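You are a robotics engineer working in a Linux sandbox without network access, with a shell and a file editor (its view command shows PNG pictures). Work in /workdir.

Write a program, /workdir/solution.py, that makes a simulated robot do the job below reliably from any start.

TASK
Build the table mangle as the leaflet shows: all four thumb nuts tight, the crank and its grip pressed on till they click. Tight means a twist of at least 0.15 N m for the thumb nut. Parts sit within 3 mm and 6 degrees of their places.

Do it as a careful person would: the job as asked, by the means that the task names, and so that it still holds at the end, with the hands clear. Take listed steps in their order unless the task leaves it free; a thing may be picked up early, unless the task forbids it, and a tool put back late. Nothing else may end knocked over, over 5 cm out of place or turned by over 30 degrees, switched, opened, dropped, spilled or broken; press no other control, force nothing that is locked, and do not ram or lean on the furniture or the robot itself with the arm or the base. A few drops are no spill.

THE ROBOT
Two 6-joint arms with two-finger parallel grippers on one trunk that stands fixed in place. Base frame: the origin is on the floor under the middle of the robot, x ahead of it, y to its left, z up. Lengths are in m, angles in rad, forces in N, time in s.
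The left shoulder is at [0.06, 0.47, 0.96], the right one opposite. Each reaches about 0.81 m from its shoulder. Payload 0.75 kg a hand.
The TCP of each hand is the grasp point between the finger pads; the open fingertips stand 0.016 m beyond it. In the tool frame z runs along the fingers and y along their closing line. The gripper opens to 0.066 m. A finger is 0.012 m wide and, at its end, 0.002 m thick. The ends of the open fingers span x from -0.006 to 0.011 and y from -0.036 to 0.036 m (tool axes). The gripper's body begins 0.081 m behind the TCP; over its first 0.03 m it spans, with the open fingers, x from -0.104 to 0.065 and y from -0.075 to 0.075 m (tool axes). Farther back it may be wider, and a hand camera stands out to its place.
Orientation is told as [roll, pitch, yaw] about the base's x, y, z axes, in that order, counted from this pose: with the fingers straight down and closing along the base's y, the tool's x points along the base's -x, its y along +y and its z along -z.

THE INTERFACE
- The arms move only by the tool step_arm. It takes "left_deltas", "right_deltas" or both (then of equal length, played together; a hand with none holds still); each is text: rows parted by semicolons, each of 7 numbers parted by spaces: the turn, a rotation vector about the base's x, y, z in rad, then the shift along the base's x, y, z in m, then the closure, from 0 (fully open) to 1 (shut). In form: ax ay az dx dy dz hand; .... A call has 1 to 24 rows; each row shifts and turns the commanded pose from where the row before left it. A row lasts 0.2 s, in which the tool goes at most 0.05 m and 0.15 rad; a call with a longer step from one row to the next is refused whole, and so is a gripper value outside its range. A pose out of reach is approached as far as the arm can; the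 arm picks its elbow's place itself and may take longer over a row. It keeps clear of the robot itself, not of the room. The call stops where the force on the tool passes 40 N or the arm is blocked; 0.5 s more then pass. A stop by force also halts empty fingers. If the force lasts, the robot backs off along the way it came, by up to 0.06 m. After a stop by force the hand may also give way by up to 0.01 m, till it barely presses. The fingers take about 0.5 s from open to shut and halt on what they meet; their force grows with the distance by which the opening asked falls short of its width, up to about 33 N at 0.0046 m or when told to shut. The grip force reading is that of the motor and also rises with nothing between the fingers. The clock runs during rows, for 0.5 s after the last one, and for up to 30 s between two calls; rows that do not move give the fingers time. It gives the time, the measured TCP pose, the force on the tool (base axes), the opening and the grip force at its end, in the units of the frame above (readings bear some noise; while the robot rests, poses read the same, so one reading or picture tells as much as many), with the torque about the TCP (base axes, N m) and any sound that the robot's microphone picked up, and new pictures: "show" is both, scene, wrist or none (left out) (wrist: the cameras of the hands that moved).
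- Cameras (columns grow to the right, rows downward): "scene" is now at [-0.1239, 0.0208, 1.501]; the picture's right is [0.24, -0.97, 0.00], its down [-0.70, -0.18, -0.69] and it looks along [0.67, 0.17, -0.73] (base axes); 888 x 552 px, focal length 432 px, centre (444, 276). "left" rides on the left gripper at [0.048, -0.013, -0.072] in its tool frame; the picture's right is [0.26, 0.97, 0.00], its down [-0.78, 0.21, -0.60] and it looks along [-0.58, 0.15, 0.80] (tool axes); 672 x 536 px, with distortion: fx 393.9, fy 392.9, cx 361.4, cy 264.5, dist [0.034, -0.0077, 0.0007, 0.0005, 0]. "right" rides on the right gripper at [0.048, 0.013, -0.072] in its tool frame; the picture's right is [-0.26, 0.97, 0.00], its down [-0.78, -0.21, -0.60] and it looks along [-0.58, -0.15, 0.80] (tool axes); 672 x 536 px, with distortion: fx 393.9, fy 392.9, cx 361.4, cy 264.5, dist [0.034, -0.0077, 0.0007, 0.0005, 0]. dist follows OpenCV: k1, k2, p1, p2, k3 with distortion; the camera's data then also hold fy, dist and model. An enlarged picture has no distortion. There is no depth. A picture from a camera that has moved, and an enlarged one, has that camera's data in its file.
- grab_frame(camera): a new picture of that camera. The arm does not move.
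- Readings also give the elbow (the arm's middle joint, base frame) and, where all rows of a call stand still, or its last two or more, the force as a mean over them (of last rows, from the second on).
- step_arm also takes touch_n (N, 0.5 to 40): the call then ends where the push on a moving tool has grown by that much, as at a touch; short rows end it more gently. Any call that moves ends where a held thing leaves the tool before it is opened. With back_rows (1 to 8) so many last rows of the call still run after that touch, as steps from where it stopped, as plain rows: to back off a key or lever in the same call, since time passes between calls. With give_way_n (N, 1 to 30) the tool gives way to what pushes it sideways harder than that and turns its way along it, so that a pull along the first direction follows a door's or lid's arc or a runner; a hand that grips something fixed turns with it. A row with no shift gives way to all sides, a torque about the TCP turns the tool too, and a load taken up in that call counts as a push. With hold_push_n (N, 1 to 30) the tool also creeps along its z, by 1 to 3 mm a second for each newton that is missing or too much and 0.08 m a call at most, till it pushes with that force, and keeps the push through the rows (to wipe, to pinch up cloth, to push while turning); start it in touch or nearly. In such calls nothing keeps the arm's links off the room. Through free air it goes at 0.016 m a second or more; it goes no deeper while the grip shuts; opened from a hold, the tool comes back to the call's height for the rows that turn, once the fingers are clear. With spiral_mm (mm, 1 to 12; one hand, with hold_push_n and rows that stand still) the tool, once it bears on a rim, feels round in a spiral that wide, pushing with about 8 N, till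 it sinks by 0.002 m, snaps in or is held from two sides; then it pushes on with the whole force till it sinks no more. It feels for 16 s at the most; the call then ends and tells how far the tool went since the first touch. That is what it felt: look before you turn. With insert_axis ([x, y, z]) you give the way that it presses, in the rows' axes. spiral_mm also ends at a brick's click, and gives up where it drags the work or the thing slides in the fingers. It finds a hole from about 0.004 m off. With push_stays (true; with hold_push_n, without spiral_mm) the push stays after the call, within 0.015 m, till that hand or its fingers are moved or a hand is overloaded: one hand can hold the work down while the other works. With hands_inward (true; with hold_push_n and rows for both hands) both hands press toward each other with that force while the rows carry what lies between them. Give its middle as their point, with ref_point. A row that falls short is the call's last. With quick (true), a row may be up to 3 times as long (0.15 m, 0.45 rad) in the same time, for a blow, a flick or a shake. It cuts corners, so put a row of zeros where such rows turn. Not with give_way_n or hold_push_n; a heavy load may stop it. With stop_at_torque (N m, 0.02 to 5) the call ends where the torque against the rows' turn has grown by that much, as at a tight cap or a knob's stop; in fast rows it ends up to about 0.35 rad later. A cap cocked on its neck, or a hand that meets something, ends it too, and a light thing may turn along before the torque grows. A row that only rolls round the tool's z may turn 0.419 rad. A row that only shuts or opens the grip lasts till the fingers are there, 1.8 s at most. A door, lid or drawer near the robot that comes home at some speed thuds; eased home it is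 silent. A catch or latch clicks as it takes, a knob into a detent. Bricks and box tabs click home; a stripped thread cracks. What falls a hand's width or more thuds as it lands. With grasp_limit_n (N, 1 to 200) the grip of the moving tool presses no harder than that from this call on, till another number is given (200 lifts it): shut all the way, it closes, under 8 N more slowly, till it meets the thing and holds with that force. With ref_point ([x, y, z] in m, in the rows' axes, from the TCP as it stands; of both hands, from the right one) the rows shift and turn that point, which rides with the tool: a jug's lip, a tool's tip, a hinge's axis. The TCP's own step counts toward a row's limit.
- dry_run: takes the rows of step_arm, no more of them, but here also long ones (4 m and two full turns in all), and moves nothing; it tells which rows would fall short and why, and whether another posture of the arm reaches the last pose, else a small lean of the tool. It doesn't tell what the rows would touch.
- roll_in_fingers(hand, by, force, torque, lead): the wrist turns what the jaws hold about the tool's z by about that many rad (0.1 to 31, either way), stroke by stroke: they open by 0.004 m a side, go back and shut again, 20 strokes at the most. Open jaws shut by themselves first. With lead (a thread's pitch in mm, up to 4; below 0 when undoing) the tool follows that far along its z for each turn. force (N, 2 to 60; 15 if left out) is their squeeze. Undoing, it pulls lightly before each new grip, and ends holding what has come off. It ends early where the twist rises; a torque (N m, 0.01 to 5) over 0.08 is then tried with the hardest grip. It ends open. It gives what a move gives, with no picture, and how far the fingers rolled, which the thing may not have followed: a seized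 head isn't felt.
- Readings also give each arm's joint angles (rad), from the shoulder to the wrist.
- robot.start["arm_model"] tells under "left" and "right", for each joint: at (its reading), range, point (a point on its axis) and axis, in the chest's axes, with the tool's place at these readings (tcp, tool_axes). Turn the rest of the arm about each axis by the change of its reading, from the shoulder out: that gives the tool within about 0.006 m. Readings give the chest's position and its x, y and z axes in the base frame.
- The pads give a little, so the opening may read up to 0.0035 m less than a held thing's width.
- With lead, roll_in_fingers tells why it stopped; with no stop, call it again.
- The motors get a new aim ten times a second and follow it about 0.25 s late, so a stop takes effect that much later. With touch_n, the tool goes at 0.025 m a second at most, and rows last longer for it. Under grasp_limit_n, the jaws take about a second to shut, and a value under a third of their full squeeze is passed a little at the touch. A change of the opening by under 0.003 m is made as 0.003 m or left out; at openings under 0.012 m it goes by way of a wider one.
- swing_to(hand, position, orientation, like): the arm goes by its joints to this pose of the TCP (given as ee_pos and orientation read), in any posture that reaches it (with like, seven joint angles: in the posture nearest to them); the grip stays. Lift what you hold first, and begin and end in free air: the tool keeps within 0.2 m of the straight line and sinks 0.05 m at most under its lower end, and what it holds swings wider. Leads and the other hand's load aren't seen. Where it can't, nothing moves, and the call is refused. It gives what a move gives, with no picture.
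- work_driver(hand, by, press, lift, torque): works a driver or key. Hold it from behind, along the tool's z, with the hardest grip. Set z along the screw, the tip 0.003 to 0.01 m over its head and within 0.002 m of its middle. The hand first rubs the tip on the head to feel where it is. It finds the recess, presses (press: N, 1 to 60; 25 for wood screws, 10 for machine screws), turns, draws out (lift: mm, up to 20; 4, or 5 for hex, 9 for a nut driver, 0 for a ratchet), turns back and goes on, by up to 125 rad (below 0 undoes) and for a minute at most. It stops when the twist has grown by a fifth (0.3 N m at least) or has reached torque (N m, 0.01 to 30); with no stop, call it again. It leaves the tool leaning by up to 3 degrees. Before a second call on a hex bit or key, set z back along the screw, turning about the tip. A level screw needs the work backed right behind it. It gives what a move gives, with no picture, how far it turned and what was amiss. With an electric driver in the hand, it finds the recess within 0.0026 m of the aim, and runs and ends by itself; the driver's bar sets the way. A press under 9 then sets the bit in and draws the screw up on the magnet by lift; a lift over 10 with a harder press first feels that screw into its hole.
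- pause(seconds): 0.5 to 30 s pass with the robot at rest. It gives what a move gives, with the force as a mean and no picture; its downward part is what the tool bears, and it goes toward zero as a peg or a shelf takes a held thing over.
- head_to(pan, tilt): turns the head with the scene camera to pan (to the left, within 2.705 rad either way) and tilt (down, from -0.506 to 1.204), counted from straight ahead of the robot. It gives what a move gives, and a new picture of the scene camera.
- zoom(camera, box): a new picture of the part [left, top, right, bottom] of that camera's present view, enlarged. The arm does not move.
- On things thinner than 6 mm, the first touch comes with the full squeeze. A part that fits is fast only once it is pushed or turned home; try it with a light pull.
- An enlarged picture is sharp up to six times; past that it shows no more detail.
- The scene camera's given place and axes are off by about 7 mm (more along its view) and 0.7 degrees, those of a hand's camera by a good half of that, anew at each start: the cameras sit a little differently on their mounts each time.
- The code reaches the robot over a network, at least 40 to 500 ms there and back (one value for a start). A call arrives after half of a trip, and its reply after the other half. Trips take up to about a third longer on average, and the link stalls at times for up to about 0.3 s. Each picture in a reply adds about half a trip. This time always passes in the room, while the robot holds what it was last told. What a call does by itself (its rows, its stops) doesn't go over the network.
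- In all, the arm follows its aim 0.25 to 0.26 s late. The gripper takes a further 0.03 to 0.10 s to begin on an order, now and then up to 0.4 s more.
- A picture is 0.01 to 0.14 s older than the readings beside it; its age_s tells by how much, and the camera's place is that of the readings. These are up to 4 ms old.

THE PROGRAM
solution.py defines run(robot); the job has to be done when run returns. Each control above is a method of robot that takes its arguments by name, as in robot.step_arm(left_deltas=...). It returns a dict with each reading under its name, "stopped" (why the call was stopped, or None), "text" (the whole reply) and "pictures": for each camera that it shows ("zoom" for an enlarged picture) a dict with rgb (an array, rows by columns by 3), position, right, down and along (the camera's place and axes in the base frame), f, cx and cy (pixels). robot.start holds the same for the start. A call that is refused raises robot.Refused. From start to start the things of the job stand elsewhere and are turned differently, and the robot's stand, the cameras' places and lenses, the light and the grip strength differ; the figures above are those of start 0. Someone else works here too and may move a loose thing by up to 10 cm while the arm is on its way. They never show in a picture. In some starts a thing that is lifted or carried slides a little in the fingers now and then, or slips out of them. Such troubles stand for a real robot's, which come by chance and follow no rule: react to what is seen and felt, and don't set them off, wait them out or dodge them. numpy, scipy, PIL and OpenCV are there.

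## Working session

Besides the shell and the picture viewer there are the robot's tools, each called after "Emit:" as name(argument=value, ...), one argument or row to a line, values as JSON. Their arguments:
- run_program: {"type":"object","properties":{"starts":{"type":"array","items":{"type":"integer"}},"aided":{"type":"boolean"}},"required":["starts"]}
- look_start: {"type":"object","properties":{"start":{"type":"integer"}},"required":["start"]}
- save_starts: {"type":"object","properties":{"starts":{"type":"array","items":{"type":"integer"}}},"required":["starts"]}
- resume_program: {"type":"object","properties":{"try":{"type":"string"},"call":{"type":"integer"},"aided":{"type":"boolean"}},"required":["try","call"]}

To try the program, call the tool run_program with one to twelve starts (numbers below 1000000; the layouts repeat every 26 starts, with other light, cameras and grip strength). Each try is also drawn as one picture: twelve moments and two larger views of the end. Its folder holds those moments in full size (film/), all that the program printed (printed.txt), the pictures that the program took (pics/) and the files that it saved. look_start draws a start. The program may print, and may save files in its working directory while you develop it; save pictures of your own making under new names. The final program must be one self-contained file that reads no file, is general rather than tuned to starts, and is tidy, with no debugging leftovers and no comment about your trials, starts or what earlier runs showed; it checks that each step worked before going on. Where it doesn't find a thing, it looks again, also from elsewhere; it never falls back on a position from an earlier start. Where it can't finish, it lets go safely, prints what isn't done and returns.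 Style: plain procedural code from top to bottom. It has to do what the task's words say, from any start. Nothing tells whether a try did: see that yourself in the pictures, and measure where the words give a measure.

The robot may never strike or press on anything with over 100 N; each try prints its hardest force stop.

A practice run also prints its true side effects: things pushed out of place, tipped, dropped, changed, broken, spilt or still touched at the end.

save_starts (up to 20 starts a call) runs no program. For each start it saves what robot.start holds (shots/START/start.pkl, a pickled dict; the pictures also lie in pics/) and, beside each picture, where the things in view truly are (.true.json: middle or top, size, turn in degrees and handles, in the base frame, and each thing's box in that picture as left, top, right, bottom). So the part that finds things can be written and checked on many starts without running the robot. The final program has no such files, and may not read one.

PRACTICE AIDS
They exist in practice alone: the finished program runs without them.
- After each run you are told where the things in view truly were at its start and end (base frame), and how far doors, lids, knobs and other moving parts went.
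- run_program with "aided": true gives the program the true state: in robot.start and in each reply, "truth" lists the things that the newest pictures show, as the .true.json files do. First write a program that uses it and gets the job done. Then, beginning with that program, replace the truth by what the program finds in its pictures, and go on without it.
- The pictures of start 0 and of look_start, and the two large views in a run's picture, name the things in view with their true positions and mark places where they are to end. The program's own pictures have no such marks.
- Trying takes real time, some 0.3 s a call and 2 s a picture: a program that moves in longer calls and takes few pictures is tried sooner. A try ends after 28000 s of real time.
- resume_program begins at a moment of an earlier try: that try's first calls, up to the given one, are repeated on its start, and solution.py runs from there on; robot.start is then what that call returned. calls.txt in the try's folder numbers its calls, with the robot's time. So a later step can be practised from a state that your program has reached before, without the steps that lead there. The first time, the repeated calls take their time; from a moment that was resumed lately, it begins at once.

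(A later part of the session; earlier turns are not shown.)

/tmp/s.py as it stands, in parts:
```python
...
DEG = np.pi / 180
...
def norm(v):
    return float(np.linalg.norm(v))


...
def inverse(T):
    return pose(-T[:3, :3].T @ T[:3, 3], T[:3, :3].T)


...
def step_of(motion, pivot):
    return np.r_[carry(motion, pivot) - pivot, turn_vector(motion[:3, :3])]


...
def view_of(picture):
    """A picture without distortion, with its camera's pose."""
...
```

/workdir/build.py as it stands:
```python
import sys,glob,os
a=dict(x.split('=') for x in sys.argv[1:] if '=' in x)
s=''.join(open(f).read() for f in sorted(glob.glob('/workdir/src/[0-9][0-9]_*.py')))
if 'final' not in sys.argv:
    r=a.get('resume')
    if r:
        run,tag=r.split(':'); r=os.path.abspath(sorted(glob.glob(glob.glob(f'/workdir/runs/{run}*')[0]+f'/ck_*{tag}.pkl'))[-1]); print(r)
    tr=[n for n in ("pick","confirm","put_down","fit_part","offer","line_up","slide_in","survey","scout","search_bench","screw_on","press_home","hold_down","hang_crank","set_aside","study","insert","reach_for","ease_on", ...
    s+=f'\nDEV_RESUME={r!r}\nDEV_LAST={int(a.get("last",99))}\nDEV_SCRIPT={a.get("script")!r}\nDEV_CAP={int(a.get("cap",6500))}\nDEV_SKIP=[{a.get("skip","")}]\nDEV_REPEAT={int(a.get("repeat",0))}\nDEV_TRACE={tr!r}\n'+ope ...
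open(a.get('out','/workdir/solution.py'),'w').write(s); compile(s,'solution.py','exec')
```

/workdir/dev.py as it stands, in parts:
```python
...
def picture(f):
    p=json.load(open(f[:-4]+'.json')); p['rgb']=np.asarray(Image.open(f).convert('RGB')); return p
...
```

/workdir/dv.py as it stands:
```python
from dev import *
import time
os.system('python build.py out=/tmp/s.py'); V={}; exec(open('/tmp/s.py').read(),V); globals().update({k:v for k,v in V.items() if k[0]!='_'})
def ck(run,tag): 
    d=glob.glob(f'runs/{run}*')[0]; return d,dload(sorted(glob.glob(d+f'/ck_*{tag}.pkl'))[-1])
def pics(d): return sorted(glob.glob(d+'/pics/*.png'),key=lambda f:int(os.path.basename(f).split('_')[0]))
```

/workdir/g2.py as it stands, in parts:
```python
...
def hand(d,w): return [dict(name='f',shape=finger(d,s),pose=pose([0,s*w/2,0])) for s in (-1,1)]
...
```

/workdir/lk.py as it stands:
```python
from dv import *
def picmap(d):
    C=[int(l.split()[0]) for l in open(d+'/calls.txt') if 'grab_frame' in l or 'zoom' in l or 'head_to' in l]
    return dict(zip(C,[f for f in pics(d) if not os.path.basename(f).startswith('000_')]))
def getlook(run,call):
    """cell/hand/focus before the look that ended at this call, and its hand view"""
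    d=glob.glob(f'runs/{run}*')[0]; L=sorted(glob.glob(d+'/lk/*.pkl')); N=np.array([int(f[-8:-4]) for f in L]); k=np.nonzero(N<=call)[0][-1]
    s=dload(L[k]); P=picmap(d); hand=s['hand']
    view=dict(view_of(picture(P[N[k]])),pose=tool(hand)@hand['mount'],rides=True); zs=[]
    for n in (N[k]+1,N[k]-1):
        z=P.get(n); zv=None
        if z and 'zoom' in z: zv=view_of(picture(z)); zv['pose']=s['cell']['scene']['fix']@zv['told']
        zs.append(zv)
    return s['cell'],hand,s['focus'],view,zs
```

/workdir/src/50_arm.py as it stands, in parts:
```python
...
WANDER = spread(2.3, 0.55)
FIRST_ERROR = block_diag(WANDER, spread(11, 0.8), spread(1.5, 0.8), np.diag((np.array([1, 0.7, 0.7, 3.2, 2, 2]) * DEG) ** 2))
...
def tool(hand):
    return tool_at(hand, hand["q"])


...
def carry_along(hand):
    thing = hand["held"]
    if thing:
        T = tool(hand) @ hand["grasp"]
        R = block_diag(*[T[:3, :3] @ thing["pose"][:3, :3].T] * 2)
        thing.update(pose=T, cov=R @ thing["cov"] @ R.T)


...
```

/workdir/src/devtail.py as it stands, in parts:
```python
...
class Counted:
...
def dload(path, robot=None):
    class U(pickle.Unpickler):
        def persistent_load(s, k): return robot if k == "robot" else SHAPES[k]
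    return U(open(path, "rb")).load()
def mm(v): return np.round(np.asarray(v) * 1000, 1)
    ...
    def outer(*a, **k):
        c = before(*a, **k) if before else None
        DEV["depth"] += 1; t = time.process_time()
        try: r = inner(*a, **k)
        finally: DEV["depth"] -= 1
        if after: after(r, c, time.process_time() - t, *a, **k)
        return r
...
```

```bash
cd /workdir && cat > w85.py <<'E'
from lk import *
import sys
run,side=sys.argv[1:3]; lo,hi=(int(a) for a in sys.argv[3:5]); QUIET=len(sys.argv)>5
d=glob.glob(f'runs/{run}*')[0]; state=None
def pad(h):
    if len(h['error'])==18:
        e=h['error'].reshape(3,6); h['error']=np.r_[e[2],e[0],e[1],np.zeros(6)]; h['cov']=FIRST_ERROR.copy()
P=picmap(d); V['_prelook']=lambda *a: None; V['draw']=lambda *a: None; V['dlog']=lambda *a: None
S=[]
for f in sorted(glob.glob(d+'/lk/*.pkl')):
    call=int(f[-8:-4])
    if call>hi: break
    s=dload(f); hand=s['hand']; cell=s['cell']
    if hand['side']!=side: continue
    if state is not None and call>80 and norm(hand['q']-state['q'])<0.15: continue
    if 80<call<lo: continue
    for h in cell['hands'].values(): pad(h)
    old=tool(hand)
    if state is None: state=dict(error=np.zeros(24),cov=FIRST_ERROR.copy(),q=hand['q'])
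    kept=np.exp(-1.3*norm((hand['q']-state['q'])*[1,1,1,.5,.5,.3])/1.2); fade=np.r_[np.full(6,kept),np.ones(18)]
    hand['error']=state['error']*fade; hand['cov']=state['cov']*np.outer(fade,fade); hand['cov'][:6,:6]+=(1-kept**2)*WANDER
    carry_along(hand); before=tool(hand)
    view=dict(view_of(picture(P[call])),pose=tool(hand)@hand['mount'],rides=True)
    z=P.get(call+1); zv=None
    if z and 'zoom' in z: zv=view_of(picture(z)); zv['pose']=cell['scene']['fix']@zv['told']
    V['hand_view']=lambda c,h: view; V['scene_view']=lambda *a: zv or dict(view,rides=True)
    r=V['look'](cell,hand,s['focus']); st=step_of(tool(hand)@inverse(before),before[:3,3])
    marks=[t for t in cell['things'] if t['name'] in('board','base','holders')]
    S.append(norm(st[:3])*1e3)
    if not QUIET or S[-1]>3.5 or r is None: print(call,'LOST' if r is None else '',mm(st[:3]),st[3:]/DEG,'vs old prior',mm(tool(hand)[:3,3]-old[:3,3]),'dq',hand['error'][18:]/DEG,mm(hand['error'][6:9]),' '.join('%.2f/%d'%(t.get('score',0),t.get('count',0)) for t in marks),hand['held'] and hand['held']['name'],flush=True)
    state=dict(error=hand['error'],cov=hand['cov'],q=hand['q'])
print(run,side,len(S),np.round(np.percentile(S[3:],[50,90,100]),1),hand['error'][18:]/DEG)
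E
python chk.py | grep -v "unused local\|undefined top"; (time python w85.py 040_start322 right 0 1400 > /tmp/a.txt 2>&1 &  sleep 3; python w85.py 035_start283 right 0 900 > /tmp/b.txt 2>&1; wait); cat /tmp/a.txt /tmp/b.txt
```

```text
unused []
2677 lines
10  [-6.  11.4  0.2] [ 9.   6.3 -3.9] vs old prior [-6.  11.4  0.2] dq [-1.  -0.2 -0.2  8.9 -2.1 -0. ] [ 7.6 -9.6 -2.5] 0.86/115 0.62/113 0.63/439 None
12  [ 4.8 -4.2  1.1] [-0.2  0.9 -0.4] vs old prior [ 5.  -6.1  0.5] dq [-1.8 -0.3 -0.2  9.5 -2.1 -0.3] [  5.9 -10.   -2.3] 0.73/93 0.57/32 0.62/336 None
15  [-0.7 -3.3 -2.4] [ 0.2 -0.2 -0. ] vs old prior [12.4 -7.4 -7. ] dq [-2.1 -0.1 -0.3  9.5 -2.2 -0.5] [ 3.7 -9.9 -2.6] 0.74/232 0.62/155 0.63/509 None
30  [0.5 0.  0.5] [-0.4 -1.  -0.6] vs old prior [ 33.8 -23.9   5.4] dq [-2.4 -0.2 -0.2  9.7 -2.3 -1.2] [ 2.9 -9.  -2.3] 0.79/58 0.64/76 0.65/931 None
34  [ 1.   0.4 -0.2] [-0.1  0.1  0.1] vs old prior [5.2 2.5 1.9] dq [-2.5 -0.2 -0.2  9.7 -2.3 -1.1] [ 2.6 -8.3 -2.8] 0.79/55 0.60/125 0.67/752 None
41  [ 0.2 -0.2  0. ] [0.  0.  0.1] vs old prior [-0.5  1.5 -0.1] dq [-2.4 -0.2 -0.2  9.7 -2.3 -1.1] [ 2.7 -8.4 -2.8] 0.79/56 0.60/111 0.67/743 None
44  [0.2 0.  0.3] [ 0.1 -0.  -0. ] vs old prior [ 2.  -0.5  0. ] dq [-2.5 -0.2 -0.2  9.7 -2.3 -1.1] [ 2.8 -8.3 -3. ] 0.85/56 0.62/95 0.68/704 None
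49  [ 0.3 -0.1 -0.2] [ 0.   0.1 -0. ] vs old prior [ 2.3 -0.2  3. ] dq [-2.5 -0.2 -0.2  9.7 -2.3 -1.1] [ 2.9 -8.2 -2.9] 0.80/55 0.52/151 0.67/647 drip pan
52  [ 4.  -0.5  2.1] [-0.3 -0.2 -0.5] vs old prior [12.  -6.6 12.5] dq [-2.8 -0.4  0.1  9.6 -2.3 -1.2] [ 1.8 -5.7 -2.9] 0.79/87 0.56/205 0.60/953 drip pan
55  [0.8 0.9 0.2] [-0.2  0.2  0.1] vs old prior [ 5.7 -9.3 -0.3] dq [-2.8 -0.4  0.   9.6 -2.3 -1.2] [ 1.9 -5.5 -3. ] 0.80/69 0.53/109 0.62/1223 drip pan
58  [0.5 0.2 0.1] [ 0.   0.1 -0. ] vs old prior [ 1.4 -0.7  0.8] dq [-2.8 -0.5  0.   9.6 -2.3 -1.2] [ 1.9 -5.3 -3.1] 0.80/74 0.51/118 0.62/1105 drip pan
61  [-0.1  0.2 -0.1] [-0.  0.  0.] vs old prior [ 0.8 -0.7 -0.1] dq [-2.8 -0.5  0.   9.6 -2.3 -1.2] [ 1.8 -5.3 -3.2] 0.81/69 0.54/108 0.62/1104 drip pan
68  [0.1 0.1 0.1] [ 0.  0. -0.] vs old prior [ 0.5 -0.6  0.4] dq [-2.8 -0.5  0.   9.6 -2.3 -1.2] [ 1.8 -5.2 -3.2] 0.79/70 0.48/109 0.60/1107 drip pan
75  [ 0.1  0.1 -0.2] [-0. -0. -0.] vs old prior [ 1.  -0.7  0.2] dq [-2.8 -0.5  0.   9.6 -2.3 -1.2] [ 1.8 -5.2 -3.2] 0.80/68 0.51/108 0.61/1104 drip pan
129  [-0.2 -0.9 -0.3] [ 0.2 -0.2  0.1] vs old prior [ 4.7 -3.   1.9] dq [-2.8 -0.5  0.1  9.6 -2.3 -1.2] [ 1.9 -5.3 -3.4] 0.77/56 0.55/245 0.67/1219 None
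499  [-3.7  0.9 -0.5] [-0.1  0.3 -0.1] vs old prior [-11.2  -2.9 -17. ] dq [-3.  -0.4  0.   9.8 -2.3 -1.4] [ 0.4 -4.4 -3. ] 0.69/33 0.78/56 0.72/29 None
509  [ 0.3 -0.1 -0.4] [ 0.1 -0.   0. ] vs old prior [-0.  -0.3 -1.4] dq [-3.  -0.4  0.   9.8 -2.3 -1.4] [ 0.4 -4.5 -3.1] 0.76/71 0.79/68 0.00/0 buffer
512  [ 0.2 -2.   1. ] [-0.3 -0.1 -0.3] vs old prior [ 12.3 -17.2  -5.8] dq [-3.  -0.5 -0.   9.8 -2.2 -1.4] [ 0.2 -4.6 -3.7] 0.82/152 0.60/112 0.65/381 buffer
514  [-0.6  0.3  0.1] [-0.1 -0.1  0.1] vs old prior [  4.3 -10.6 -13.3] dq [-3.  -0.4 -0.   9.7 -2.2 -1.4] [ 0.1 -4.7 -3.6] 0.82/112 0.58/123 0.59/349 buffer
520  [-0.1 -1.   0.2] [-0.1  0.1 -0.3] vs old prior [ 0.6 -1.1 -1.6] dq [-3.  -0.4 -0.1  9.7 -2.2 -1.5] [ 0.  -4.8 -3.7] 0.83/112 0.60/126 0.61/347 buffer
552  [-0.7  0.1  0.3] [-0.  -0.3 -0. ] vs old prior [ 0.6 -1.4 -0.7] dq [-3.  -0.4 -0.1  9.7 -2.2 -1.5] [-0.1 -4.8 -3.6] 0.82/108 0.61/106 0.57/336 buffer
1009  [-1.   0.6 -0.6] [0.1 0.2 0.3] vs old prior [-4.3 -0.5 -5.3] dq [-3.  -0.4 -0.1  9.7 -2.2 -1.5] [-0.5 -4.5 -3.9] 0.76/97 0.69/117 0.54/170 None
1015  [ 0.9 -0.7 -0.9] [ 0.3  0.  -0. ] vs old prior [ 0.9  0.4 -1. ] dq [-3.  -0.4 -0.1  9.7 -2.2 -1.5] [-0.4 -4.6 -4. ] 0.81/9 0.00/0 0.67/4 None
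1020  [-1.1  0.1  0.2] [-0.3 -0.1  0.1] vs old prior [-3.3  2.3 -1.2] dq [-3.  -0.5 -0.1  9.6 -2.1 -1.5] [-0.9 -4.5 -4. ] 0.83/75 0.79/21 0.55/191 thumb nut
1022  [-0.4  0.3  1. ] [-0.1 -0.1 -0.1] vs old prior [-1.9  0.1 -0.3] dq [-3.  -0.5 -0.1  9.6 -2.1 -1.5] [-1.  -4.3 -3.7] 0.86/43 0.63/210 0.59/238 thumb nut
1143  [ 0.6 -1.6 -2.6] [0.3 0.2 0.2] vs old prior [ 27.1 -24.9   4.3] dq [-3.  -0.5 -0.1  9.6 -2.1 -1.5] [-0.9 -4.6 -4.2] 0.54/180 0.62/78 0.65/84 None
1146  [-0.3  0.7 -0. ] [-0.  -0.  -0.1] vs old prior [6.5 2.8 0.9] dq [-3.  -0.5 -0.1  9.6 -2.1 -1.5] [-1.2 -4.2 -4.1] 0.50/156 0.55/96 0.65/43 None
1159  [0.9 1.  0.6] [ 0.   0.1 -0. ] vs old prior [4.8 1.5 3.8] dq [-3.  -0.4 -0.1  9.8 -2.2 -1.4] [-0.7 -3.9 -3.4] 0.60/167 0.70/161 0.61/33 crank
1162  [ 0.3 -1.7 -0.2] [-0.2  0.   0.1] vs old prior [  1.2 -33.8 -17.2] dq [-3.  -0.4 -0.1  9.9 -2.1 -1.5] [-0.3 -4.5 -3.2] 0.94/22 0.82/46 0.58/160 crank
1164  [ 0.3 -0.1  0.1] [-0. -0.  0.] vs old prior [  2.8 -17.8  -2.6] dq [-3.  -0.4 -0.1  9.9 -2.1 -1.5] [-0.2 -4.5 -3.2] 0.92/46 0.82/26 0.65/124 crank
1177  [ 0.2  0.9 -3. ] [-0.2 -0.1 -0.1] vs old prior [32.2 -3.  11.6] dq [-3.  -0.4 -0.   9.7 -2.2 -1.5] [ 0.2 -4.2 -4.1] 0.86/79 0.71/51 0.63/124 None
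1179  [-1.3 -0.6  1.8] [0.2 0.  0.2] vs old prior [-15.    6.6  -5.6] dq [-2.9 -0.4 -0.   9.8 -2.2 -1.5] [ 0.1 -4.3 -3.9] 0.74/126 0.76/40 0.53/99 None
1181  [ 0.9 -1.1 -0.9] [ 0.3 -0.  -0. ] vs old prior [-8.6  2.7 -3.3] dq [-3.  -0.4 -0.   9.8 -2.2 -1.5] [ 0.3 -4.9 -4.5] 0.84/102 0.78/37 0.65/178 None
1183  [-0.4  1.4 -0.2] [ 0.1  0.  -0.1] vs old prior [-1.1 -1.3 -5.7] dq [-2.9 -0.4 -0.   9.9 -2.2 -1.5] [ 0.4 -4.6 -4.5] 0.82/189 0.62/150 0.63/185 None
1187  [-0.3  0.9 -1.1] [ 0.1 -0.   0. ] vs old prior [28.4 -0.9 14.1] dq [-2.9 -0.4  0.   9.8 -2.2 -1.5] [ 0.5 -4.2 -4.9] 0.87/78 0.74/51 0.63/186 None
1190  [-0.4  0.5  0.5] [-0.2  0.   0.1] vs old prior [ 5.6  1.  -0.2] dq [-2.9 -0.4  0.   9.8 -2.2 -1.5] [ 0.5 -4.1 -4.5] 0.82/24 0.69/50 0.63/186 None
1201  [ 0.8 -1.7  2.4] [-0.2  0.1 -0.1] vs old prior [  8.2 -11.6   4.6] dq [-3.  -0.5  0.1  9.8 -2.3 -1.5] [ 0.3 -4.2 -4. ] 0.82/111 0.61/202 0.59/774 crank
1204  [0.3 0.1 0.5] [ 0. -0. -0.] vs old prior [1.7 0.  1.5] dq [-3.  -0.5  0.1  9.8 -2.3 -1.5] [ 0.3 -4.1 -4.1] 0.79/80 0.67/131 0.60/961 crank
1272  [-0.1 -0.3  0.1] [-0.2  0.   0.2] vs old prior [ 1.4 -1.   1.2] dq [-3.  -0.5  0.1  9.8 -2.3 -1.6] [ 0.3 -4.2 -4.1] 0.79/49 0.60/45 0.59/1206 crank
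1280  [-0.  -0.2  0. ] [ 0.2 -0.1 -0.1] vs old prior [6.4 4.8 8.4] dq [-3.  -0.5  0.1  9.8 -2.2 -1.6] [ 0.3 -4.2 -4.1] 0.74/117 0.69/147 0.63/415 None
1286  [-0.4 -0.2  1. ] [ 0.2 -0.1  0.1] vs old prior [ 34.7 -18.3   9.9] dq [-3.  -0.5  0.   9.8 -2.2 -1.6] [ 0.1 -4.3 -4.3] 0.68/125 0.65/179 0.59/1179 None
1292  [-0.1  0.1  0.4] [-0.  0.  0.] vs old prior [ 0.8 -0.1  0.2] dq [-3.  -0.5  0.   9.8 -2.2 -1.6] [ 0.1 -4.4 -4.3] 0.61/89 0.65/245 0.59/995 None
1308  [ 0.6 -0.5  0.4] [-0.1  0.1  0. ] vs old prior [-0.9  8.5  8.1] dq [-3.  -0.5  0.   9.8 -2.2 -1.6] [ 0.2 -4.4 -4.2] 0.70/111 0.67/206 0.65/421 None
1312  [-1.1  0.6  0.3] [-0.1 -0.2 -0. ] vs old prior [-7.   0.2 -8.8] dq [-3.  -0.5 -0.   9.8 -2.2 -1.6] [-0.1 -4.2 -4. ] 0.70/100 0.65/269 0.56/274 None
1324  [ 0.2 -0.9 -0.6] [-0.1  0.3 -0. ] vs old prior [  9.1 -33.8 -12.8] dq [-3.  -0.5  0.   9.9 -2.2 -1.6] [-0.1 -4.3 -3.8] 0.77/93 0.58/98 0.60/652 grip
1363  [-1.2  0.5  0.4] [-0.   0.1 -0.1] vs old prior [ 16.  -70.5 -10.3] dq [-3.  -0.5  0.   9.9 -2.2 -1.6] [-0.4 -4.  -3.8] 0.72/118 0.57/95 0.63/624 grip
1398  [ 0.7 -0.8  0.9] [-0.1  0.2 -0.1] vs old prior [ 20.  -65.3  -9.9] dq [-3.1 -0.5  0.1  9.9 -2.2 -1.6] [-0.4 -3.8 -3.8] 0.91/40 0.00/0 0.57/188 grip
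040_start322 right 47 [1.1 2.8 4.6] [-3.1 -0.5  0.1  9.9 -2.2 -1.6]
10  [-16.4  20.9  -0.6] [ 0.4 -2.  -2.5] vs old prior [-16.4  20.9  -0.6] dq [ 0.6 -0.1 -0.1  0.4 -1.1  2.4] [-13.6  13.5  -0.4] 0.47/85 0.39/59 0.49/421 None
12  [-2.3  2.1  3.4] [-1.5 -0.1 -0.5] vs old prior [-3.4  2.9  5.5] dq [ 0.6 -0.1 -0.1  0.4 -0.9  2.4] [-13.6  14.4   0.1] 0.52/52 0.36/31 0.50/260 None
14  [-10.8  -9.2   5. ] [-0.7 -0.5  0.2] vs old prior [-7.7 -7.7  4.1] dq [ 0.1 -0.2 -0.2 -0.1 -0.8  2. ] [-18.9  15.2   0.4] 0.67/245 0.51/80 0.61/476 None
28  [-10.1   2.6   8.5] [-3.  -4.6  0.7] vs old prior [-13.8  -0.4  10.6] dq [ 0.1 -0.3 -0.1 -1.  -1.2  1. ] [-23.6  18.1   3.3] 0.37/98 0.22/193 0.62/301 None
32  [-2.9  0.2 -0.9] [ 0.2 -0.1  0.1] vs old prior [-2.6  4.2  3.9] dq [ 0.3 -0.  -0.1 -1.4 -1.2  0.9] [-25.8  18.2   4.3] 0.36/45 0.26/136 0.62/301 None
38  [-0.  -0.3  0.2] [ 0.2  0.  -0. ] vs old prior [ 2.4 -0.9  5.7] dq [ 0.2 -0.  -0.1 -1.4 -1.1  0.9] [-25.8  18.1   4.3] 0.37/45 0.26/136 0.62/301 None
41  [ 0.4  0.  -0.6] [ 0.1 -0.   0.1] vs old prior [ 3.1 -1.   5.1] dq [ 0.2 -0.  -0.2 -1.4 -1.1  0.8] [-25.6  18.3   3.7] 0.35/47 0.26/136 0.62/301 None
49  [ 2.9 -2.6  2. ] [ 0.3  1.7 -1.1] vs old prior [ 3.9 -2.5  6.3] dq [ 0.2  0.  -0.1 -1.2 -1.1  1. ] [-25.1  17.8   4.1] 0.33/42 0.24/119 0.62/301 drip pan
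52  [-0.3  0.8 -4.7] [0.7 1.5 0.1] vs old prior [-2.2  3.  -2.2] dq [ 0.1  0.3 -0.1 -0.2 -1.   1.3] [-24.   17.8   1.9] 0.78/39 0.26/119 0.55/822 drip pan
55  [ 5.  -6.4  6.8] [-0.4  2.   0.4] vs old prior [ 1.3 -4.8  3.9] dq [ 0.1  0.3 -0.1 -0.  -1.   1.5] [-23.   16.7   3. ] 0.76/49 0.25/169 0.52/950 drip pan
58  [-4.   1.4 -1.2] [ 0.4 -1.4 -0.7] vs old prior [-0.2 -1.5  0.5] dq [ 0.1  0.3 -0.1 -0.  -1.1  1.5] [-23.5  16.8   2.9] 0.78/39 0.29/135 0.55/906 drip pan
64  [ 0.  -0.2 -0.2] [0.  0.1 0. ] vs old prior [-0.  -1.   0.1] dq [ 0.1  0.3 -0.1 -0.  -1.1  1.5] [-23.5  16.7   2.8] 0.79/46 0.32/140 0.54/871 drip pan
71  [ 0.2 -0.1 -0.2] [ 0.  0. -0.] vs old prior [ 0.2 -0.5 -0.1] dq [ 0.1  0.3 -0.   0.  -1.1  1.5] [-23.4  16.6   2.8] 0.78/48 0.30/138 0.55/867 drip pan
75  [ 0.1 -0.1 -0. ] [0.  0.1 0.1] vs old prior [-0.  -0.4 -0.1] dq [ 0.1  0.3 -0.1 -0.  -1.1  1.6] [-23.1  16.4   2.8] 0.78/40 0.31/147 0.55/929 drip pan
79  [-0.4  0.2 -0.2] [ 0.   0.  -0.1] vs old prior [-0.5  0.1 -0.2] dq [ 0.2  0.3 -0.1 -0.  -1.1  1.6] [-23.3  16.5   2.6] 0.78/40 0.31/143 0.53/897 drip pan
99  [-7.6  4.4 -5.6] [ 0.8 -0.9 -0.9] vs old prior [-2.2  2.9 -1.7] dq [ 0.2  0.4 -0.   0.1 -1.1  1.6] [-24.4  17.    1.9] 0.78/40 0.33/141 0.58/847 drip pan
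119  [-1.3 -0.9 -1.3] [ 0.2  0.1 -0.2] vs old prior [-1.7  1.3 -1.6] dq [ 0.2  0.4 -0.   0.4 -0.8  1.6] [-25.6  16.3   0.3] 0.78/40 0.30/136 0.56/892 drip pan
129  [ 0.9 -1.1 -1.1] [-0.2  0.1  0.2] vs old prior [-1.3  0.1 -3.1] dq [ 0.2  0.4  0.   0.2 -0.8  1.7] [-24.4  14.9  -0.7] 0.79/41 0.29/136 0.50/1199 None
681  [ 3.1  6.2 10.5] [ 1.9 -0.1  1.8] vs old prior [-4.2  6.   3.9] dq [ 0.6  0.5  0.1 -1.5 -1.6  2.3] [-24.9  16.5   6.8] 0.15/71 0.15/40 0.43/36 None
702  [-0.6 -6.6  5.1] [ 0.4  0.8 -0.4] vs old prior [-0.9 -0.6  8.1] dq [ 0.4  0.4 -0.  -1.5 -1.5  2.3] [-26.   15.6   6.3] 0.00/0 0.00/0 0.00/0 buffer
713  [0. 0. 0.] [-0.2  0.   0. ] vs old prior [-0.4 -0.1  0.1] dq [ 0.4  0.4 -0.  -1.5 -1.4  2.3] [-26.   15.6   6.4] 0.26/3 0.00/0 0.00/0 buffer
745  [-0.  -2.2  0.5] [-0.2 -0.1 -0.2] vs old prior [-0.2  0.8  1.1] dq [ 0.4  0.2  0.  -1.6 -1.2  2.2] [-25.7  14.3   5.6] 0.75/7 0.00/0 0.00/0 None
748  [ 2.4 -0.4  2.3] [ 0.1 -0.4 -0.5] vs old prior [ 1.8 -3.2  2.5] dq [ 0.5  0.4 -0.  -1.3 -1.5  2.4] [-24.   12.8   7.6] 0.77/107 0.42/41 0.00/0 None
756  [-0.6  0.1 -0.1] [-0.2  0.1 -0. ] vs old prior [ 0.  -0.2 -0.1] dq [ 0.5  0.4 -0.  -1.3 -1.5  2.4] [-24.2  13.    7.9] 0.72/91 0.48/44 0.00/0 None
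760  [-6.1  1.1 -0.6] [-0.8 -1.2  0.2] vs old prior [-5.6  0.6 -0.4] dq [ 0.5  0.4 -0.  -1.4 -1.5  2.4] [-25.   13.1   7.8] 0.82/86 0.77/33 0.00/0 buffer
762  [2.8 2.2 3.7] [ 0.7  0.9 -0. ] vs old prior [1.4 2.7 4.3] dq [ 0.3  0.1 -0.  -1.1 -1.5  2.3] [-24.5  15.    8.2] 0.56/22 0.29/144 0.34/81 buffer
764  [-7.3 -2.8 -0.9] [ 0.3 -0.7  0.1] vs old prior [-8.2 -2.9  2. ] dq [ 0.4  0.2 -0.  -1.1 -1.5  2.3] [-25.3  14.7   8.2] 0.49/16 0.69/127 0.00/0 buffer
035_start283 right 27 [ 3.2 10.5 13.4] []
real	0m48.798s
user	0m56.731s
sys	0m0.670s
```

```bash
cd /workdir && (for r in "040_start317 left" "039_start327 left" "035_start274 left" "039_start332 right"; do python w85.py $r 0 9000 q; done > /tmp/a.txt 2>&1 &  sleep 3; for r in "038_start289 left" "035_start263 left" "039_start336 left" "040_start333 left"; do python w85.py $r 0 9000 q; done > /tmp/b.txt 2>&1; wait); cat /tmp/a.txt /tmp/b.txt
```

```text
18  [  0.6 -12.2   9.8] [-3.9 -0.1  1.1] vs old prior [  0.6 -12.2   9.8] dq [-0.1 -0.2 -0.2  3.5 -0.1 -0.1] [ 0.8 -0.4  7.3] 0.79/158 0.68/194 0.56/134 None
27  [4.1 0.4 0.4] [ 0.6 -0.4  0.3] vs old prior [7.2 4.2 6.9] dq [-1.  -0.1  0.1  3.5 -0.2 -0.9] [ 1.2 -4.4  8.7] 0.72/82 0.45/238 0.62/195 None
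040_start317 left 88 [0.6 1.2 4.1] []
20  [ 4.7 -2.3 -4.1] [-2.5 -1.7 -1.9] vs old prior [ 4.7 -2.3 -4.1] dq [ 0.2 -0.  -0.   1.6 -0.8 -1.8] [ 0.5  3.4 -3.4] 0.78/123 0.74/254 0.00/0 None
039_start327 left 113 [0.6 1.5 3.1] []
18  [  1.1 -16.4  13.8] [-3.6  2.3 -0.2] vs old prior [  1.1 -16.4  13.8] dq [ 0.2  0.  -0.1  3.4  1.2 -0.7] [ 6.2 -4.2 10.5] 0.70/150 0.65/190 0.47/140 None
20  [-3.5  2.  -1.5] [-0.9 -0.   0.1] vs old prior [ 1.8 -1.1 -3.4] dq [-0.3  0.2 -0.1  3.4  1.5 -1. ] [ 5.7 -5.7 10.7] 0.54/212 0.69/136 0.51/292 None
26  [ 4.5 -0.3  1.2] [-0.5 -0.   0.2] vs old prior [7.5 4.7 3.5] dq [-1.  -0.1  0.1  3.4  1.7 -1.4] [ 8.  -9.4  9.9] 0.71/79 0.47/226 0.63/579 None
33  [-7.3 -0.3 -1.2] [ 0.1  0.1 -0.2] vs old prior [-0.6  0.4 -2.6] dq [-0.9 -0.1  0.1  3.5  1.8 -1.5] [ 7.3 -9.5  9.7] 0.74/60 0.50/156 0.60/204 None
43  [ 6.1 -0.4  2.9] [ 1.  -0.7 -0.1] vs old prior [ 5.1  0.5 -0.1] dq [-0.9 -0.1  0.1  3.2  1.8 -1.5] [ 7.6 -9.5 10.1] 0.71/50 0.46/106 0.65/309 drip pan
1086 LOST [-0.  0.  0.] [0. 0. 0.] vs old prior [ 0.4 -0.1 -1.3] dq [-1.1 -0.2  0.3  3.3  1.8 -1.7] [  7.8 -11.3  10. ] 0.56/97 0.59/254 0.00/0 None
035_start274 left 103 [0.7 1.9 7.4] [-1.1 -0.1  0.2  3.3  1.8 -1.7]
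10  [ 6.4 -7.4  1.6] [-1.4 -0.   3. ] vs old prior [ 6.4 -7.4  1.6] dq [ 0.2  0.1  0.1 -1.6  0.7 -1.8] [ 4.3 -2.4  1.3] 0.80/76 0.64/58 0.65/353 None
15  [2.8 2.2 1.4] [0.5 0.2 0.1] vs old prior [-0.1  1.5  1.7] dq [ 0.4  0.   0.1 -1.2  0.8 -1.8] [ 7.5 -3.9  1.9] 0.74/252 0.55/138 0.63/520 None
1108  [ 1.4 -3.8  0.6] [ 0.5  0.2 -0. ] vs old prior [-1.9 -3.8  1.6] dq [ 0.3  0.1  0.2 -1.2  0.8 -2.2] [ 8.4 -4.2  1.7] 0.58/221 0.63/74 0.52/21 None
1113  [ 2.4 -3.5  0.1] [-0.2  0.1  0.5] vs old prior [ 3.4 -6.  -0.4] dq [ 0.3  0.1  0.2 -1.4  0.8 -2.2] [ 8.8 -4.6  1.8] 0.60/129 0.51/17 0.34/6 None
1139  [ 0.9 -3.9  0.7] [0.2 0.3 0. ] vs old prior [-2.2 -4.   0.6] dq [ 0.3  0.1  0.2 -1.2  0.8 -2.2] [ 8.2 -5.   2.1] 0.58/157 0.66/90 0.00/0 None
1296  [3.8 2.  4.5] [-0.9  0.4 -0.5] vs old prior [4.6 0.2 5.4] dq [ 0.4  0.1  0.2 -1.2  0.8 -2.2] [ 9.2 -4.4  3. ] 0.64/65 0.00/0 0.45/57 None
039_start332 right 61 [0.9 2.2 6.2] [ 0.4  0.   0.2 -0.9  0.9 -2.4]
19  [ 13.2  -2.  -14. ] [-0.7 -3.2  2.5] vs old prior [ 13.2  -2.  -14. ] dq [-0.3 -0.  -0.1  1.3 -2.5  1.1] [  3.9   0.5 -11.2] 0.75/109 0.70/280 0.67/1 None
038_start289 left 80 [0.8 2.  2.9] []
18  [-5.2 -5.4  4.7] [-0.9 -3.4  2.5] vs old prior [-5.2 -5.4  4.7] dq [-0.3 -0.4 -0.2  1.5 -1.6  1.2] [-10.9  -1.5   3.6] 0.79/124 0.69/255 0.00/0 None
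27  [ 0.  -2.1  2.9] [-0.2 -0.1  0.2] vs old prior [-1.6 -9.1  7.3] dq [-0.5 -0.5 -0.3  1.5 -2.3  1.1] [-14.   -2.2   4.2] 0.53/127 0.55/225 0.67/224 None
035_start263 left 105 [0.6 1.7 3.6] []
19  [ 0.9  8.4 -4.4] [ 4.  -0.7 -1.4] vs old prior [ 0.9  8.4 -4.4] dq [ 0.3  0.1  0.1 -3.6  0.2 -0.1] [-1.2 -1.9 -3.4] 0.75/157 0.75/175 0.70/110 None
039_start336 left 72 [0.8 1.6 2.7] []
19  [-6.4 -1.3 12.1] [ 0.3  1.6 -3.2] vs old prior [-6.4 -1.3 12.1] dq [ 0.5 -0.  -0.  -0.9  1.4 -1.7] [-1.6 -2.4  9.6] 0.79/153 0.71/218 0.52/42 None
040_start333 left 100 [0.6 1.5 2.7] []
```

```bash
cd /workdir && cat src/85_mount.py src/99_run.py
```

```text
# ---------------------------------------------------------------- the leaflet's steps

# The part, the side (and the stud) it goes to, and the parts that guide it.
STEPS = (
    [("drip pan", 0, [("base", 0)])]
    + [("frame", side, [("base", 0)]) for side in BOTH]
    + [("lower bearing", side, [("frame", side)]) for side in BOTH]
    + [(name, 0, [("frame", -1), ("frame", 1)]) for name in ("drive roller", "top roller")]
    + [("upper bearing", side, [("frame", side)]) for side in BOTH]
    + [("buffer", side, [("frame", side), ("upper bearing", side)]) for side in BOTH]
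    + [("top bar", 0, [("frame", -1), ("frame", 1)])]
    + [("thumb nut", (side, stud), [("frame", side), ("top bar", 0)]) for stud in (1, -1) for side in BOTH]
    + [("crank", 0, [("drive roller", 0)]), ("grip", 0, [("crank", 0)])])

# In mm: how high a part sits on the frames, how far over its seat it enters its guides, where it is
# lined up anew on the way in, and how far over its seat it may be let go, the hand having no room lower down.
HEIGHTS = {"lower bearing": 36, "drive roller": 59.9, "top roller": 99.9, "upper bearing": 101.1, "buffer": 123.9, "top bar": 143}
DEPTHS = {"drip pan": 20, "frame": 20, "lower bearing": 107, "drive roller": 91, "top roller": 51, "upper bearing": 42, "buffer": 19,
          "top bar": 15, "thumb nut": 7.2, "crank": 18, "grip": 24.3}
HALTS = {"drip pan": [8], "drive roller": [24], "buffer": [11.5]}
SHORTS = {"lower bearing": (36, 44, 54, 0), "upper bearing": (0, 9, 13, 18), "thumb nut": (5.5,), "drip pan": (3,), "top roller": (3,)}
# These have play in their seats, so they are lined up once more just before they are let go.
CENTRED = ("drip pan", "top roller")
# In N: the pushes that take the crank or grip on over its pin, and those that first take it through a tight mouth.
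PINCH_FORCES = (4, 8, 12)
THROAT_FORCES = (4, 7, 9, 11, 12, 12)


def seat_of(cell, step):
    """Where a step's part belongs, going by the parts that guide it, and the way out of that seat."""
    name, place, guides = step
    poses = [cell["mounted"][guide]["pose"] for guide in guides]
    if name in ("drip pan", "frame"):
        return poses[0] @ spot(0, 95 * place, 16.2), Z
    if name == "thumb nut":
        return poses[0] @ spot(24 * place[1], 0, 150.8), poses[0][:3, 2]
    if name == "crank":
        return crank_seat(cell), -poses[0][:3, 1]
    if name == "grip":
        return pose(carry(poses[0], PIN * MM), turn_between(Y, poses[0][:3, 1])), -poses[0][:3, 1]
    if place:
        return poses[0] @ spot(0, 0, HEIGHTS[name]), poses[0][:3, 2]
    right, left = (carry(T, 145 * MM * Z) for T in poses)
    return pose((right + left) / 2 * [1, 1, 0] + (16.2 + HEIGHTS[name]) * MM * Z, turn_between(Y, unit((left - right) * [1, 1, 0]))), Z


def goals_of(cell, step):
    """The poses in which a step's part may be let go. The crank may go on at a swing, but only held by its hub."""
    name, depth = step[0], DEPTHS[step[0]]
    seat, way = seat_of(cell, step)
    turns = KINDS[name]["same"] + ([turn(np.pi * Z) @ R for R in KINDS[name]["same"]] if name == "top roller" else [])
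    turns = [(R, 0) for R in turns] + [(turn(side * swing * DEG * Y), 1 + swing / 120) for side in BOTH for swing in range(15, 140, 15) if name == "crank"]
    return [{"pose": pose(way * short * MM) @ seat @ pose(R=R), "way": way, "travel": (depth - short + 25) * MM, "cost": cost + 0.04 * short,
             "short": short * MM, "turn": pose(R=R), "width": 20 * MM * (name == "crank")} for R, cost in turns for short in SHORTS.get(name, [0])]


def height_over(cell, step, part):
    seat, way = seat_of(cell, step)
    return (part["pose"][:3, 3] - seat[:3, 3]) @ way


def aim_for(cell, hand, step, goal, height):
    """The tool's pose that puts the held part so high over its seat."""
    seat, way = seat_of(cell, step)
    return pose(way * height + goal.get("dither", 0)) @ seat @ goal["turn"] @ inverse(hand["grasp"])


def guides_of(cell, step):
    return [cell["mounted"][guide] for guide in step[2]]


def loosen(guides, factor=1.0):
    """Takes it that mounted parts may have moved within their play."""
    for guide in guides:
        guide["cov"] = play_of(guide) * factor ** 2


def line_up(cell, hand, step, goal, height, tolerance, attempts):
    """Brings the held part in line with its seat, so high over it. False if the part is lost."""
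    lever = np.clip(hand["held"]["shape"]["radius"], 0.03, 0.1)
    for attempt in range(attempts):
        target, mouth, way = aim_for(cell, hand, step, goal, height), hand["grasp"][:3, 3], seat_of(cell, step)[1]
        if norm(misfit(hand, target, mouth, lever, way)[1]) < tolerance + attempt * 0.12 * MM + 0.004 * lever:
            break
        settle(cell, hand, target, 0.8 * tolerance + 0.003 * lever, mouth, lever, way)
        if not still_held(cell, hand, guides_of(cell, step)):
            return False
    return True


def offer(cell, hand, step, goal):
    """Brings the held part to just outside its seat's mouth. False if the part is lost."""
    for gap, tolerance in ((12, 4), (3, 0.6)):
        height = (DEPTHS[step[0]] + gap) * MM
        glide(cell, hand, aim_for(cell, hand, step, goal, height), 6 * MM)
        if not still_held(cell, hand, guides_of(cell, step)) or not line_up(cell, hand, step, goal, height, tolerance * MM, 6):
            return False
    return True


def off_line(cell, step, part):
    """How far the part's mouth lies to the side of the way into its seat."""
    seat, way = seat_of(cell, step)
    return norm(np.cross(part["pose"][:3, 3] - seat[:3, 3], way))


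def rub(cell, hand, step, goal, height, radius):
    """Circles the held part round its aim while it bears lightly on a rim, so that it finds the mouth."""
    way, T = seat_of(cell, step)[1], aim_for(cell, hand, step, goal, height)
    shifts = [turn(way * 4 * np.pi * share) @ unit(np.cross(way, X)) * radius * min(1, 3 * share, 8 - 8 * share) for share in np.linspace(0, 1, 21)]
    trace(cell, hand, [pose(shift) @ T for shift in shifts], contact=True)


def dither(goal):
    """Sets the aim a little to one side, each time to another."""
    goal["tries"] = goal.get("tries", 0) + 1
    goal["dither"] = turn(goal["way"] * 2.4 * goal["tries"]) @ unit(np.cross(goal["way"], X)) * min(0.4 * goal["tries"], 1.2) * MM


def slide_to(cell, hand, step, goal, height):
    """Slides the held part in to a height. Where it catches, it is circled, or eased off and tried a little to one side."""
    part, way = hand["held"], seat_of(cell, step)[1]
    pace = 2.5 * MM if height > (DEPTHS[step[0]] - 8) * MM else 5 * MM
    for attempt in range(4):
        now = height_over(cell, step, part)
        if attempt % 2:
            rub(cell, hand, step, goal, now - 2.5 * MM, (1 + 0.5 * attempt) * MM)
        elif attempt:
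            dither(goal)
            glide(cell, hand, pose(way * 3 * MM) @ tool(hand), 2.5 * MM, contact=True)
            if not still_held(cell, hand, guides_of(cell, step)) or not line_up(cell, hand, step, goal, now + 2.5 * MM, 0.6 * MM, 3):
                return False
        glide(cell, hand, aim_for(cell, hand, step, goal, max(height, now - 10 * MM) - attempt * MM if attempt else height), pace, contact=True)
        if attempt and height_over(cell, step, part) < now - 6 * MM and now - 10 * MM > height:
            glide(cell, hand, aim_for(cell, hand, step, goal, height), pace, contact=True)
        relax(cell, hand)
        if not still_held(cell, hand, guides_of(cell, step)):
            return False
        in_line = off_line(cell, step, part) < (1.3 if step[0] == "thumb nut" else 4.5) * MM
        if height_over(cell, step, part) < height + 4 * MM and in_line:
            return True
    return False


def slide_in(cell, hand, step, goal):
    """Slides the held part from its seat's mouth to where it is to be let go. False if it catches."""
    name, halts = step[0], [halt * MM for halt in HALTS.get(step[0], [])]
    end = goal["short"] - 1.5 * MM * (name not in CENTRED)
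    for height in [h for h in [(DEPTHS[name] - 7) * MM] + halts if h > end] + [end]:
        if not slide_to(cell, hand, step, goal, height):
            return bool(hand["held"]) and name == "buffer" and height_over(cell, step, hand["held"]) < 6 * MM
        if height in halts and not line_up(cell, hand, step, goal, height, 0.9 * MM, 2):
            return False
    return name not in CENTRED or line_up(cell, hand, step, goal, end, 0.45 * MM, 6)


def caught(cell, step, part, reach):
    """Whether the crank or grip is in line with its pin, and at least so far over it."""
    return height_over(cell, step, part) < DEPTHS[step[0]] * MM - reach and off_line(cell, step, part) < 2.7 * MM


def ease_on(cell, hand, step, goal):
    """Creeps the held crank or grip up to its pin and on over it, till it falls behind its aim. False if it is lost or stops at the mouth."""
    part, way, depth = hand["held"], seat_of(cell, step)[1], DEPTHS[step[0]] * MM
    lead = take_lead(cell, hand, -way)
    for gap in (6.5 * MM, 3 * MM):
        for _ in range(12):
            if height_over(cell, step, part) > depth + gap:
                creep(cell, hand, lead, -1.3 * MM * way, aim_for(cell, hand, step, goal, 0), hand["grasp"][:3, 3])
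        if not still_held(cell, hand, guides_of(cell, step)):
            return False
    due, inside = height_over(cell, step, part), False
    for _ in range(36):
        height = height_over(cell, step, part)
        inside = inside or caught(cell, step, part, 4 * MM)
        if due < -2 * MM or height - due > (8 if inside else 3.5) * MM or not inside and height < depth - 4 * MM:
            break
        line = aim_for(cell, hand, step, goal, 0) if height > depth + 0.5 * MM else tool(hand)
        due -= creep(cell, hand, lead, -(2.5 if inside else 1.3) * MM * way, line, hand["grasp"][:3, 3])
    return inside


def push_on(cell, hand, step, goal):
    """Puts the held crank or grip on its pin, as far as the pinch takes it. One that sticks in its mouth again gets a firmer push.

    False if it is lost, doesn't go on, or has slid so in the fingers that the arm or the wrist is nearly straight.
    """
    part, guides, depth = hand["held"], guides_of(cell, step), DEPTHS[step[0]] * MM
    for attempt in range(7):
        q, left = joints_for(hand, aim_for(cell, hand, step, goal, 0))
        if attempt and (left < 22 * MM or q[4] < 0.2):
            break
        glide(cell, hand, aim_for(cell, hand, step, goal, depth + 12 * MM), 6 * MM)
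        if not still_held(cell, hand, guides) or not line_up(cell, hand, step, goal, depth + 12 * MM, 1.5 * MM, 5):
            return False
        way = seat_of(cell, step)[1]
        if ease_on(cell, hand, step, goal):
            press(cell, hand, way, hand["grasp"][:3, 3], PINCH_FORCES)
        elif hand["held"] and attempt and caught(cell, step, part, (2 - 0.5 * attempt) * MM):
            press(cell, hand, way, hand["grasp"][:3, 3], THROAT_FORCES)
        else:
            relax(cell, hand)
        loosen(guides, 1.5 if step[0] == "grip" else 1.0)
        if not hand["held"] or not still_held(cell, hand, guides):
            return False
        if "snap" in cell["sounds"] or height_over(cell, step, part) < depth / 2 and off_line(cell, step, part) < 4.5 * MM:
            return True
        for _ in range(3):
            if height_over(cell, step, part) < depth + 3 * MM:
                glide(cell, hand, pose(way * (depth + 9 * MM - height_over(cell, step, part))) @ tool(hand), 4 * MM, contact=True)
        if attempt:
            dither(goal)
    return False


def insert(cell, hand, step, goal):
    """Takes the held part to its seat and into it. False if it is lost or doesn't go in."""
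    part, guides, depth = hand["held"], guides_of(cell, step), DEPTHS[step[0]]
    cell["sounds"] = ""
    loosen(guides)
    q = reachable(hand, aim_for(cell, hand, step, goal, (depth + 25) * MM))
    if q is None or not travel(cell, hand, q) or not still_held(cell, hand, guides):
        return False
    if step[0] in PUSH_FITS:
        return push_on(cell, hand, step, goal)
    for _ in range(2):
        if not offer(cell, hand, step, goal):
            return False
        if slide_in(cell, hand, step, goal):
            return True
        if hand["held"]:
            glide(cell, hand, pose(seat_of(cell, step)[1] * ((depth + 12) * MM - height_over(cell, step, part))) @ tool(hand), 5 * MM)
        loosen(guides)
        if not hand["held"] or not still_held(cell, hand, guides):
            return False
    return False


def misplacement(cell, step, part):
    """The shift and the angle between a part and its seat. A buffer may stand a little high till the bar presses it down."""
    seat, name = seat_of(cell, step)[0], step[0]
    seat = seat @ pose(R=turn(swing_of(part) * Y)) if name == "crank" else seat
    turns = [np.eye(3)] + [turn(np.pi * Z)] * (name == "top roller")
    shift = middle_of(part) - carry(seat, part["shape"]["middle"])
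    shift[2] -= np.clip(shift[2], 0, 4 * MM) * (name == "buffer")
    return shift, min(turn_apart(name, part["pose"][:3, :3], seat[:3, :3] @ R) for R in turns)


def seated(cell, step, part):
    """Whether a part that was let go sits well enough to go on. Pan and top roller have play, and are to lie in its middle."""
    (shift, angle), name = misplacement(cell, step, part), step[0]
    part["checks"] = part.get("checks", 0) + 1
    if name == "thumb nut":
        return norm(shift[:2]) < 2.5 * MM and shift[2] < 9 * MM and angle < 10 * DEG
    if name in CENTRED and part["checks"] < 5 and (norm(shift[:2]) > 2.3 * MM if name == "drip pan" else abs(shift[1]) > 1.4 * MM):
        return False
    return name in PUSH_FITS or (norm(shift) < 2.5 * MM and angle < 5 * DEG if part["checks"] < 3 else norm(shift) < 4.5 * MM and angle < 8 * DEG)


def find_in_seat(cell, hand, step, part):
    """Finds where on its way into the seat a part that was let go has stopped. False if the pictures don't show it there."""
    if part["name"] == "crank":
        find_swing(cell, part)
        return part["score"] > 0.25
    view, way = look(cell, hand, [part]), seat_of(cell, step)[1]
    if view and part["score"] < 0.5:
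        others = without(cell["things"], part) + bodies(hand, T=tool(hand))[:2]
        fits = [search(view, [dict(part, pose=pose(way * height * MM) @ part["pose"])], others) for height in np.arange(4, DEPTHS[step[0]] + 4, 4)]
        best = max(fits, key=lambda fit: fit["score"])
        if best["score"] > max(0.45, part["score"] + 0.15):
            part.update(pose=best["things"][0]["pose"], score=best["score"])
    least = 0.42 if part["name"] == "thumb nut" else 0.25
    if part["name"] in LONG_PARTS or view is None or part["score"] < max(0.35, least):
        inspect(cell, [part])
    return part["score"] > least


def fit_part(cell, hand, step, goal):
    """Puts the held part into its seat, lets go and checks how it sits."""
    part, name = hand["held"], step[0]
    if not insert(cell, hand, step, goal):
        return False
    let_go(cell, hand, opening_for(hand, tool(hand), hand["pinch"], obstacles_for(cell, hand))[0])
    seat, way = seat_of(cell, step)
    if name in CENTRED:
        part.update(pose=pose(misplacement(cell, step, part)[0] * [1, 1, 0]) @ seat, cov=spread((1.2, 1.5, 1), 0.8))
    elif name == "crank":
        part.update(swung(dict(part, pose=seat), swing_of(part)))
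    else:
        part.update(pose=pose(way * 6 * MM * (name == "thumb nut")) @ seat, cov=spread(0.8, 0.8) + np.pad(np.outer(way, way), (0, 3)) * (2 * MM) ** 2)
    part["mounted"] = name in PUSH_FITS
    withdraw(cell, hand)
    found = find_in_seat(cell, hand, step, part)
    if name in PUSH_FITS:
        part["clicked"] = press_home(cell, part, 5 if found else 1)
    if name == "crank":
        find_swing(cell, part)
    part["mounted"] = (found or part.get("clicked", False)) and seated(cell, step, part)
    if part["mounted"] and name == "thumb nut" and not screw_on(cell, part) and not screw_on(cell, part):
        found = find_in_seat(cell, hand, step, part)
        part["mounted"] = found and height_over(cell, step, part) < 4.8 * MM
    if not found and not part["mounted"]:
        forget(cell, part)
    if part["mounted"]:
        part["cov"] = play_of(part)
        cell["mounted"][step[:2]] = part
    part["astray"] = not part["mounted"]
    return part["mounted"]


def do_step(cell, step):
    """Fetches a step's part and mounts it, trying again where something goes amiss."""
    name, setbacks = step[0], 0
    if name == "grip":
        hang_crank(cell, 10 * DEG)
    for _ in range(30):
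        holder = next((hand for hand in cell["hands"].values() if hand["held"]), None)
        if not loose_parts(cell, name):
            search_bench(cell, name)
        parts = [holder["held"]] if holder else [part for part in loose_parts(cell, name) if part.get("astray")] or loose_parts(cell, name)
        routes = [(route, part) for part in parts for route in [plan(cell, part, goals_of(cell, step))] if route]
        route, part = min(routes, key=lambda option: option[0]["cost"] + option[1]["leaning"], default=(None, None))
        doubtful = [] if holder else [part for part in ([part] if route else parts) if is_doubtful(part)]
        if doubtful:
            study(cell, doubtful[0])
        elif route and not holder:
            pick(cell, part, route)
        elif route and "turn" not in route["stop"]:
            put_down(cell, holder, route["stop"]["pose"])
        elif route and fit_part(cell, holder, step, route["stop"]):
            return True
        else:
            setbacks += 1
            if setbacks > 5:
                break
            if holder and holder["held"] and (not route or setbacks == 3):
                set_aside(cell, holder)
            elif not route and parts and setbacks % 2:
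                study(cell, parts[setbacks // 2 % len(parts)])
            elif not route and parts:
                doubt(cell, min(parts, key=lambda part: part["rating"]))
    return False


def finish(cell):
    """Hangs the crank, goes back to nuts that didn't get tight and looks the mangle over. Gives what is amiss."""
    crank, parts = cell["mounted"]["crank", 0], [cell["mounted"][step[:2]] for step in STEPS[:-2]]
    forget(cell, cell["mounted"]["grip", 0])
    crank["shape"] = SHAPES["crank with grip"]
    find_swing(cell, crank)
    amiss = ["the crank doesn't hang down"] * (not hang_crank(cell, 3 * DEG))
    amiss += ["the %s didn't click" % name for name in PUSH_FITS if not cell["mounted"][name, 0]["clicked"]]
    amiss += ["a thumb nut isn't tight" for nut in parts if not nut.get("tight", True) and not screw_on(cell, nut)]
    for step, part in zip(STEPS, parts):
        if step[0] == "buffer":
            part.update(pose=pose(-height_over(cell, step, part) * Z) @ part["pose"], cov=spread((0.5, 0.5, 2), 0.5))
    inspect(cell, parts)
    for step, part in zip(STEPS, parts):
        shift, angle = misplacement(cell, step, part)
        amiss += ["the %s seems to sit off its place" % step[0]] * bool(norm(shift) > 3 * MM or angle > 6 * DEG)
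    return amiss


def build(cell):
    """Goes through the leaflet's steps. Gives what is amiss at the end."""
    for index, step in enumerate(STEPS):
        if not do_step(cell, step):
            return ["the %s isn't mounted" % later[0] for later in STEPS[index:]]
    return finish(cell)


def run(robot):
    cell = set_up(robot)
    if cell is None:
        print("Not done: the bench wasn't found, so nothing is mounted.")
        return
    try:
        amiss = build(cell)
    except robot.Refused as refusal:
        amiss = ["the robot refused a move (%s)" % refusal] + ["the %s isn't mounted" % step[0] for step in STEPS if step[:2] not in cell["mounted"]]
    for hand in cell["hands"].values():
        if hand["held"]:
            set_aside(cell, hand)
        park(cell, hand)
    print("Not done: %s." % "; ".join(amiss) if amiss else "The mangle is built.")
```

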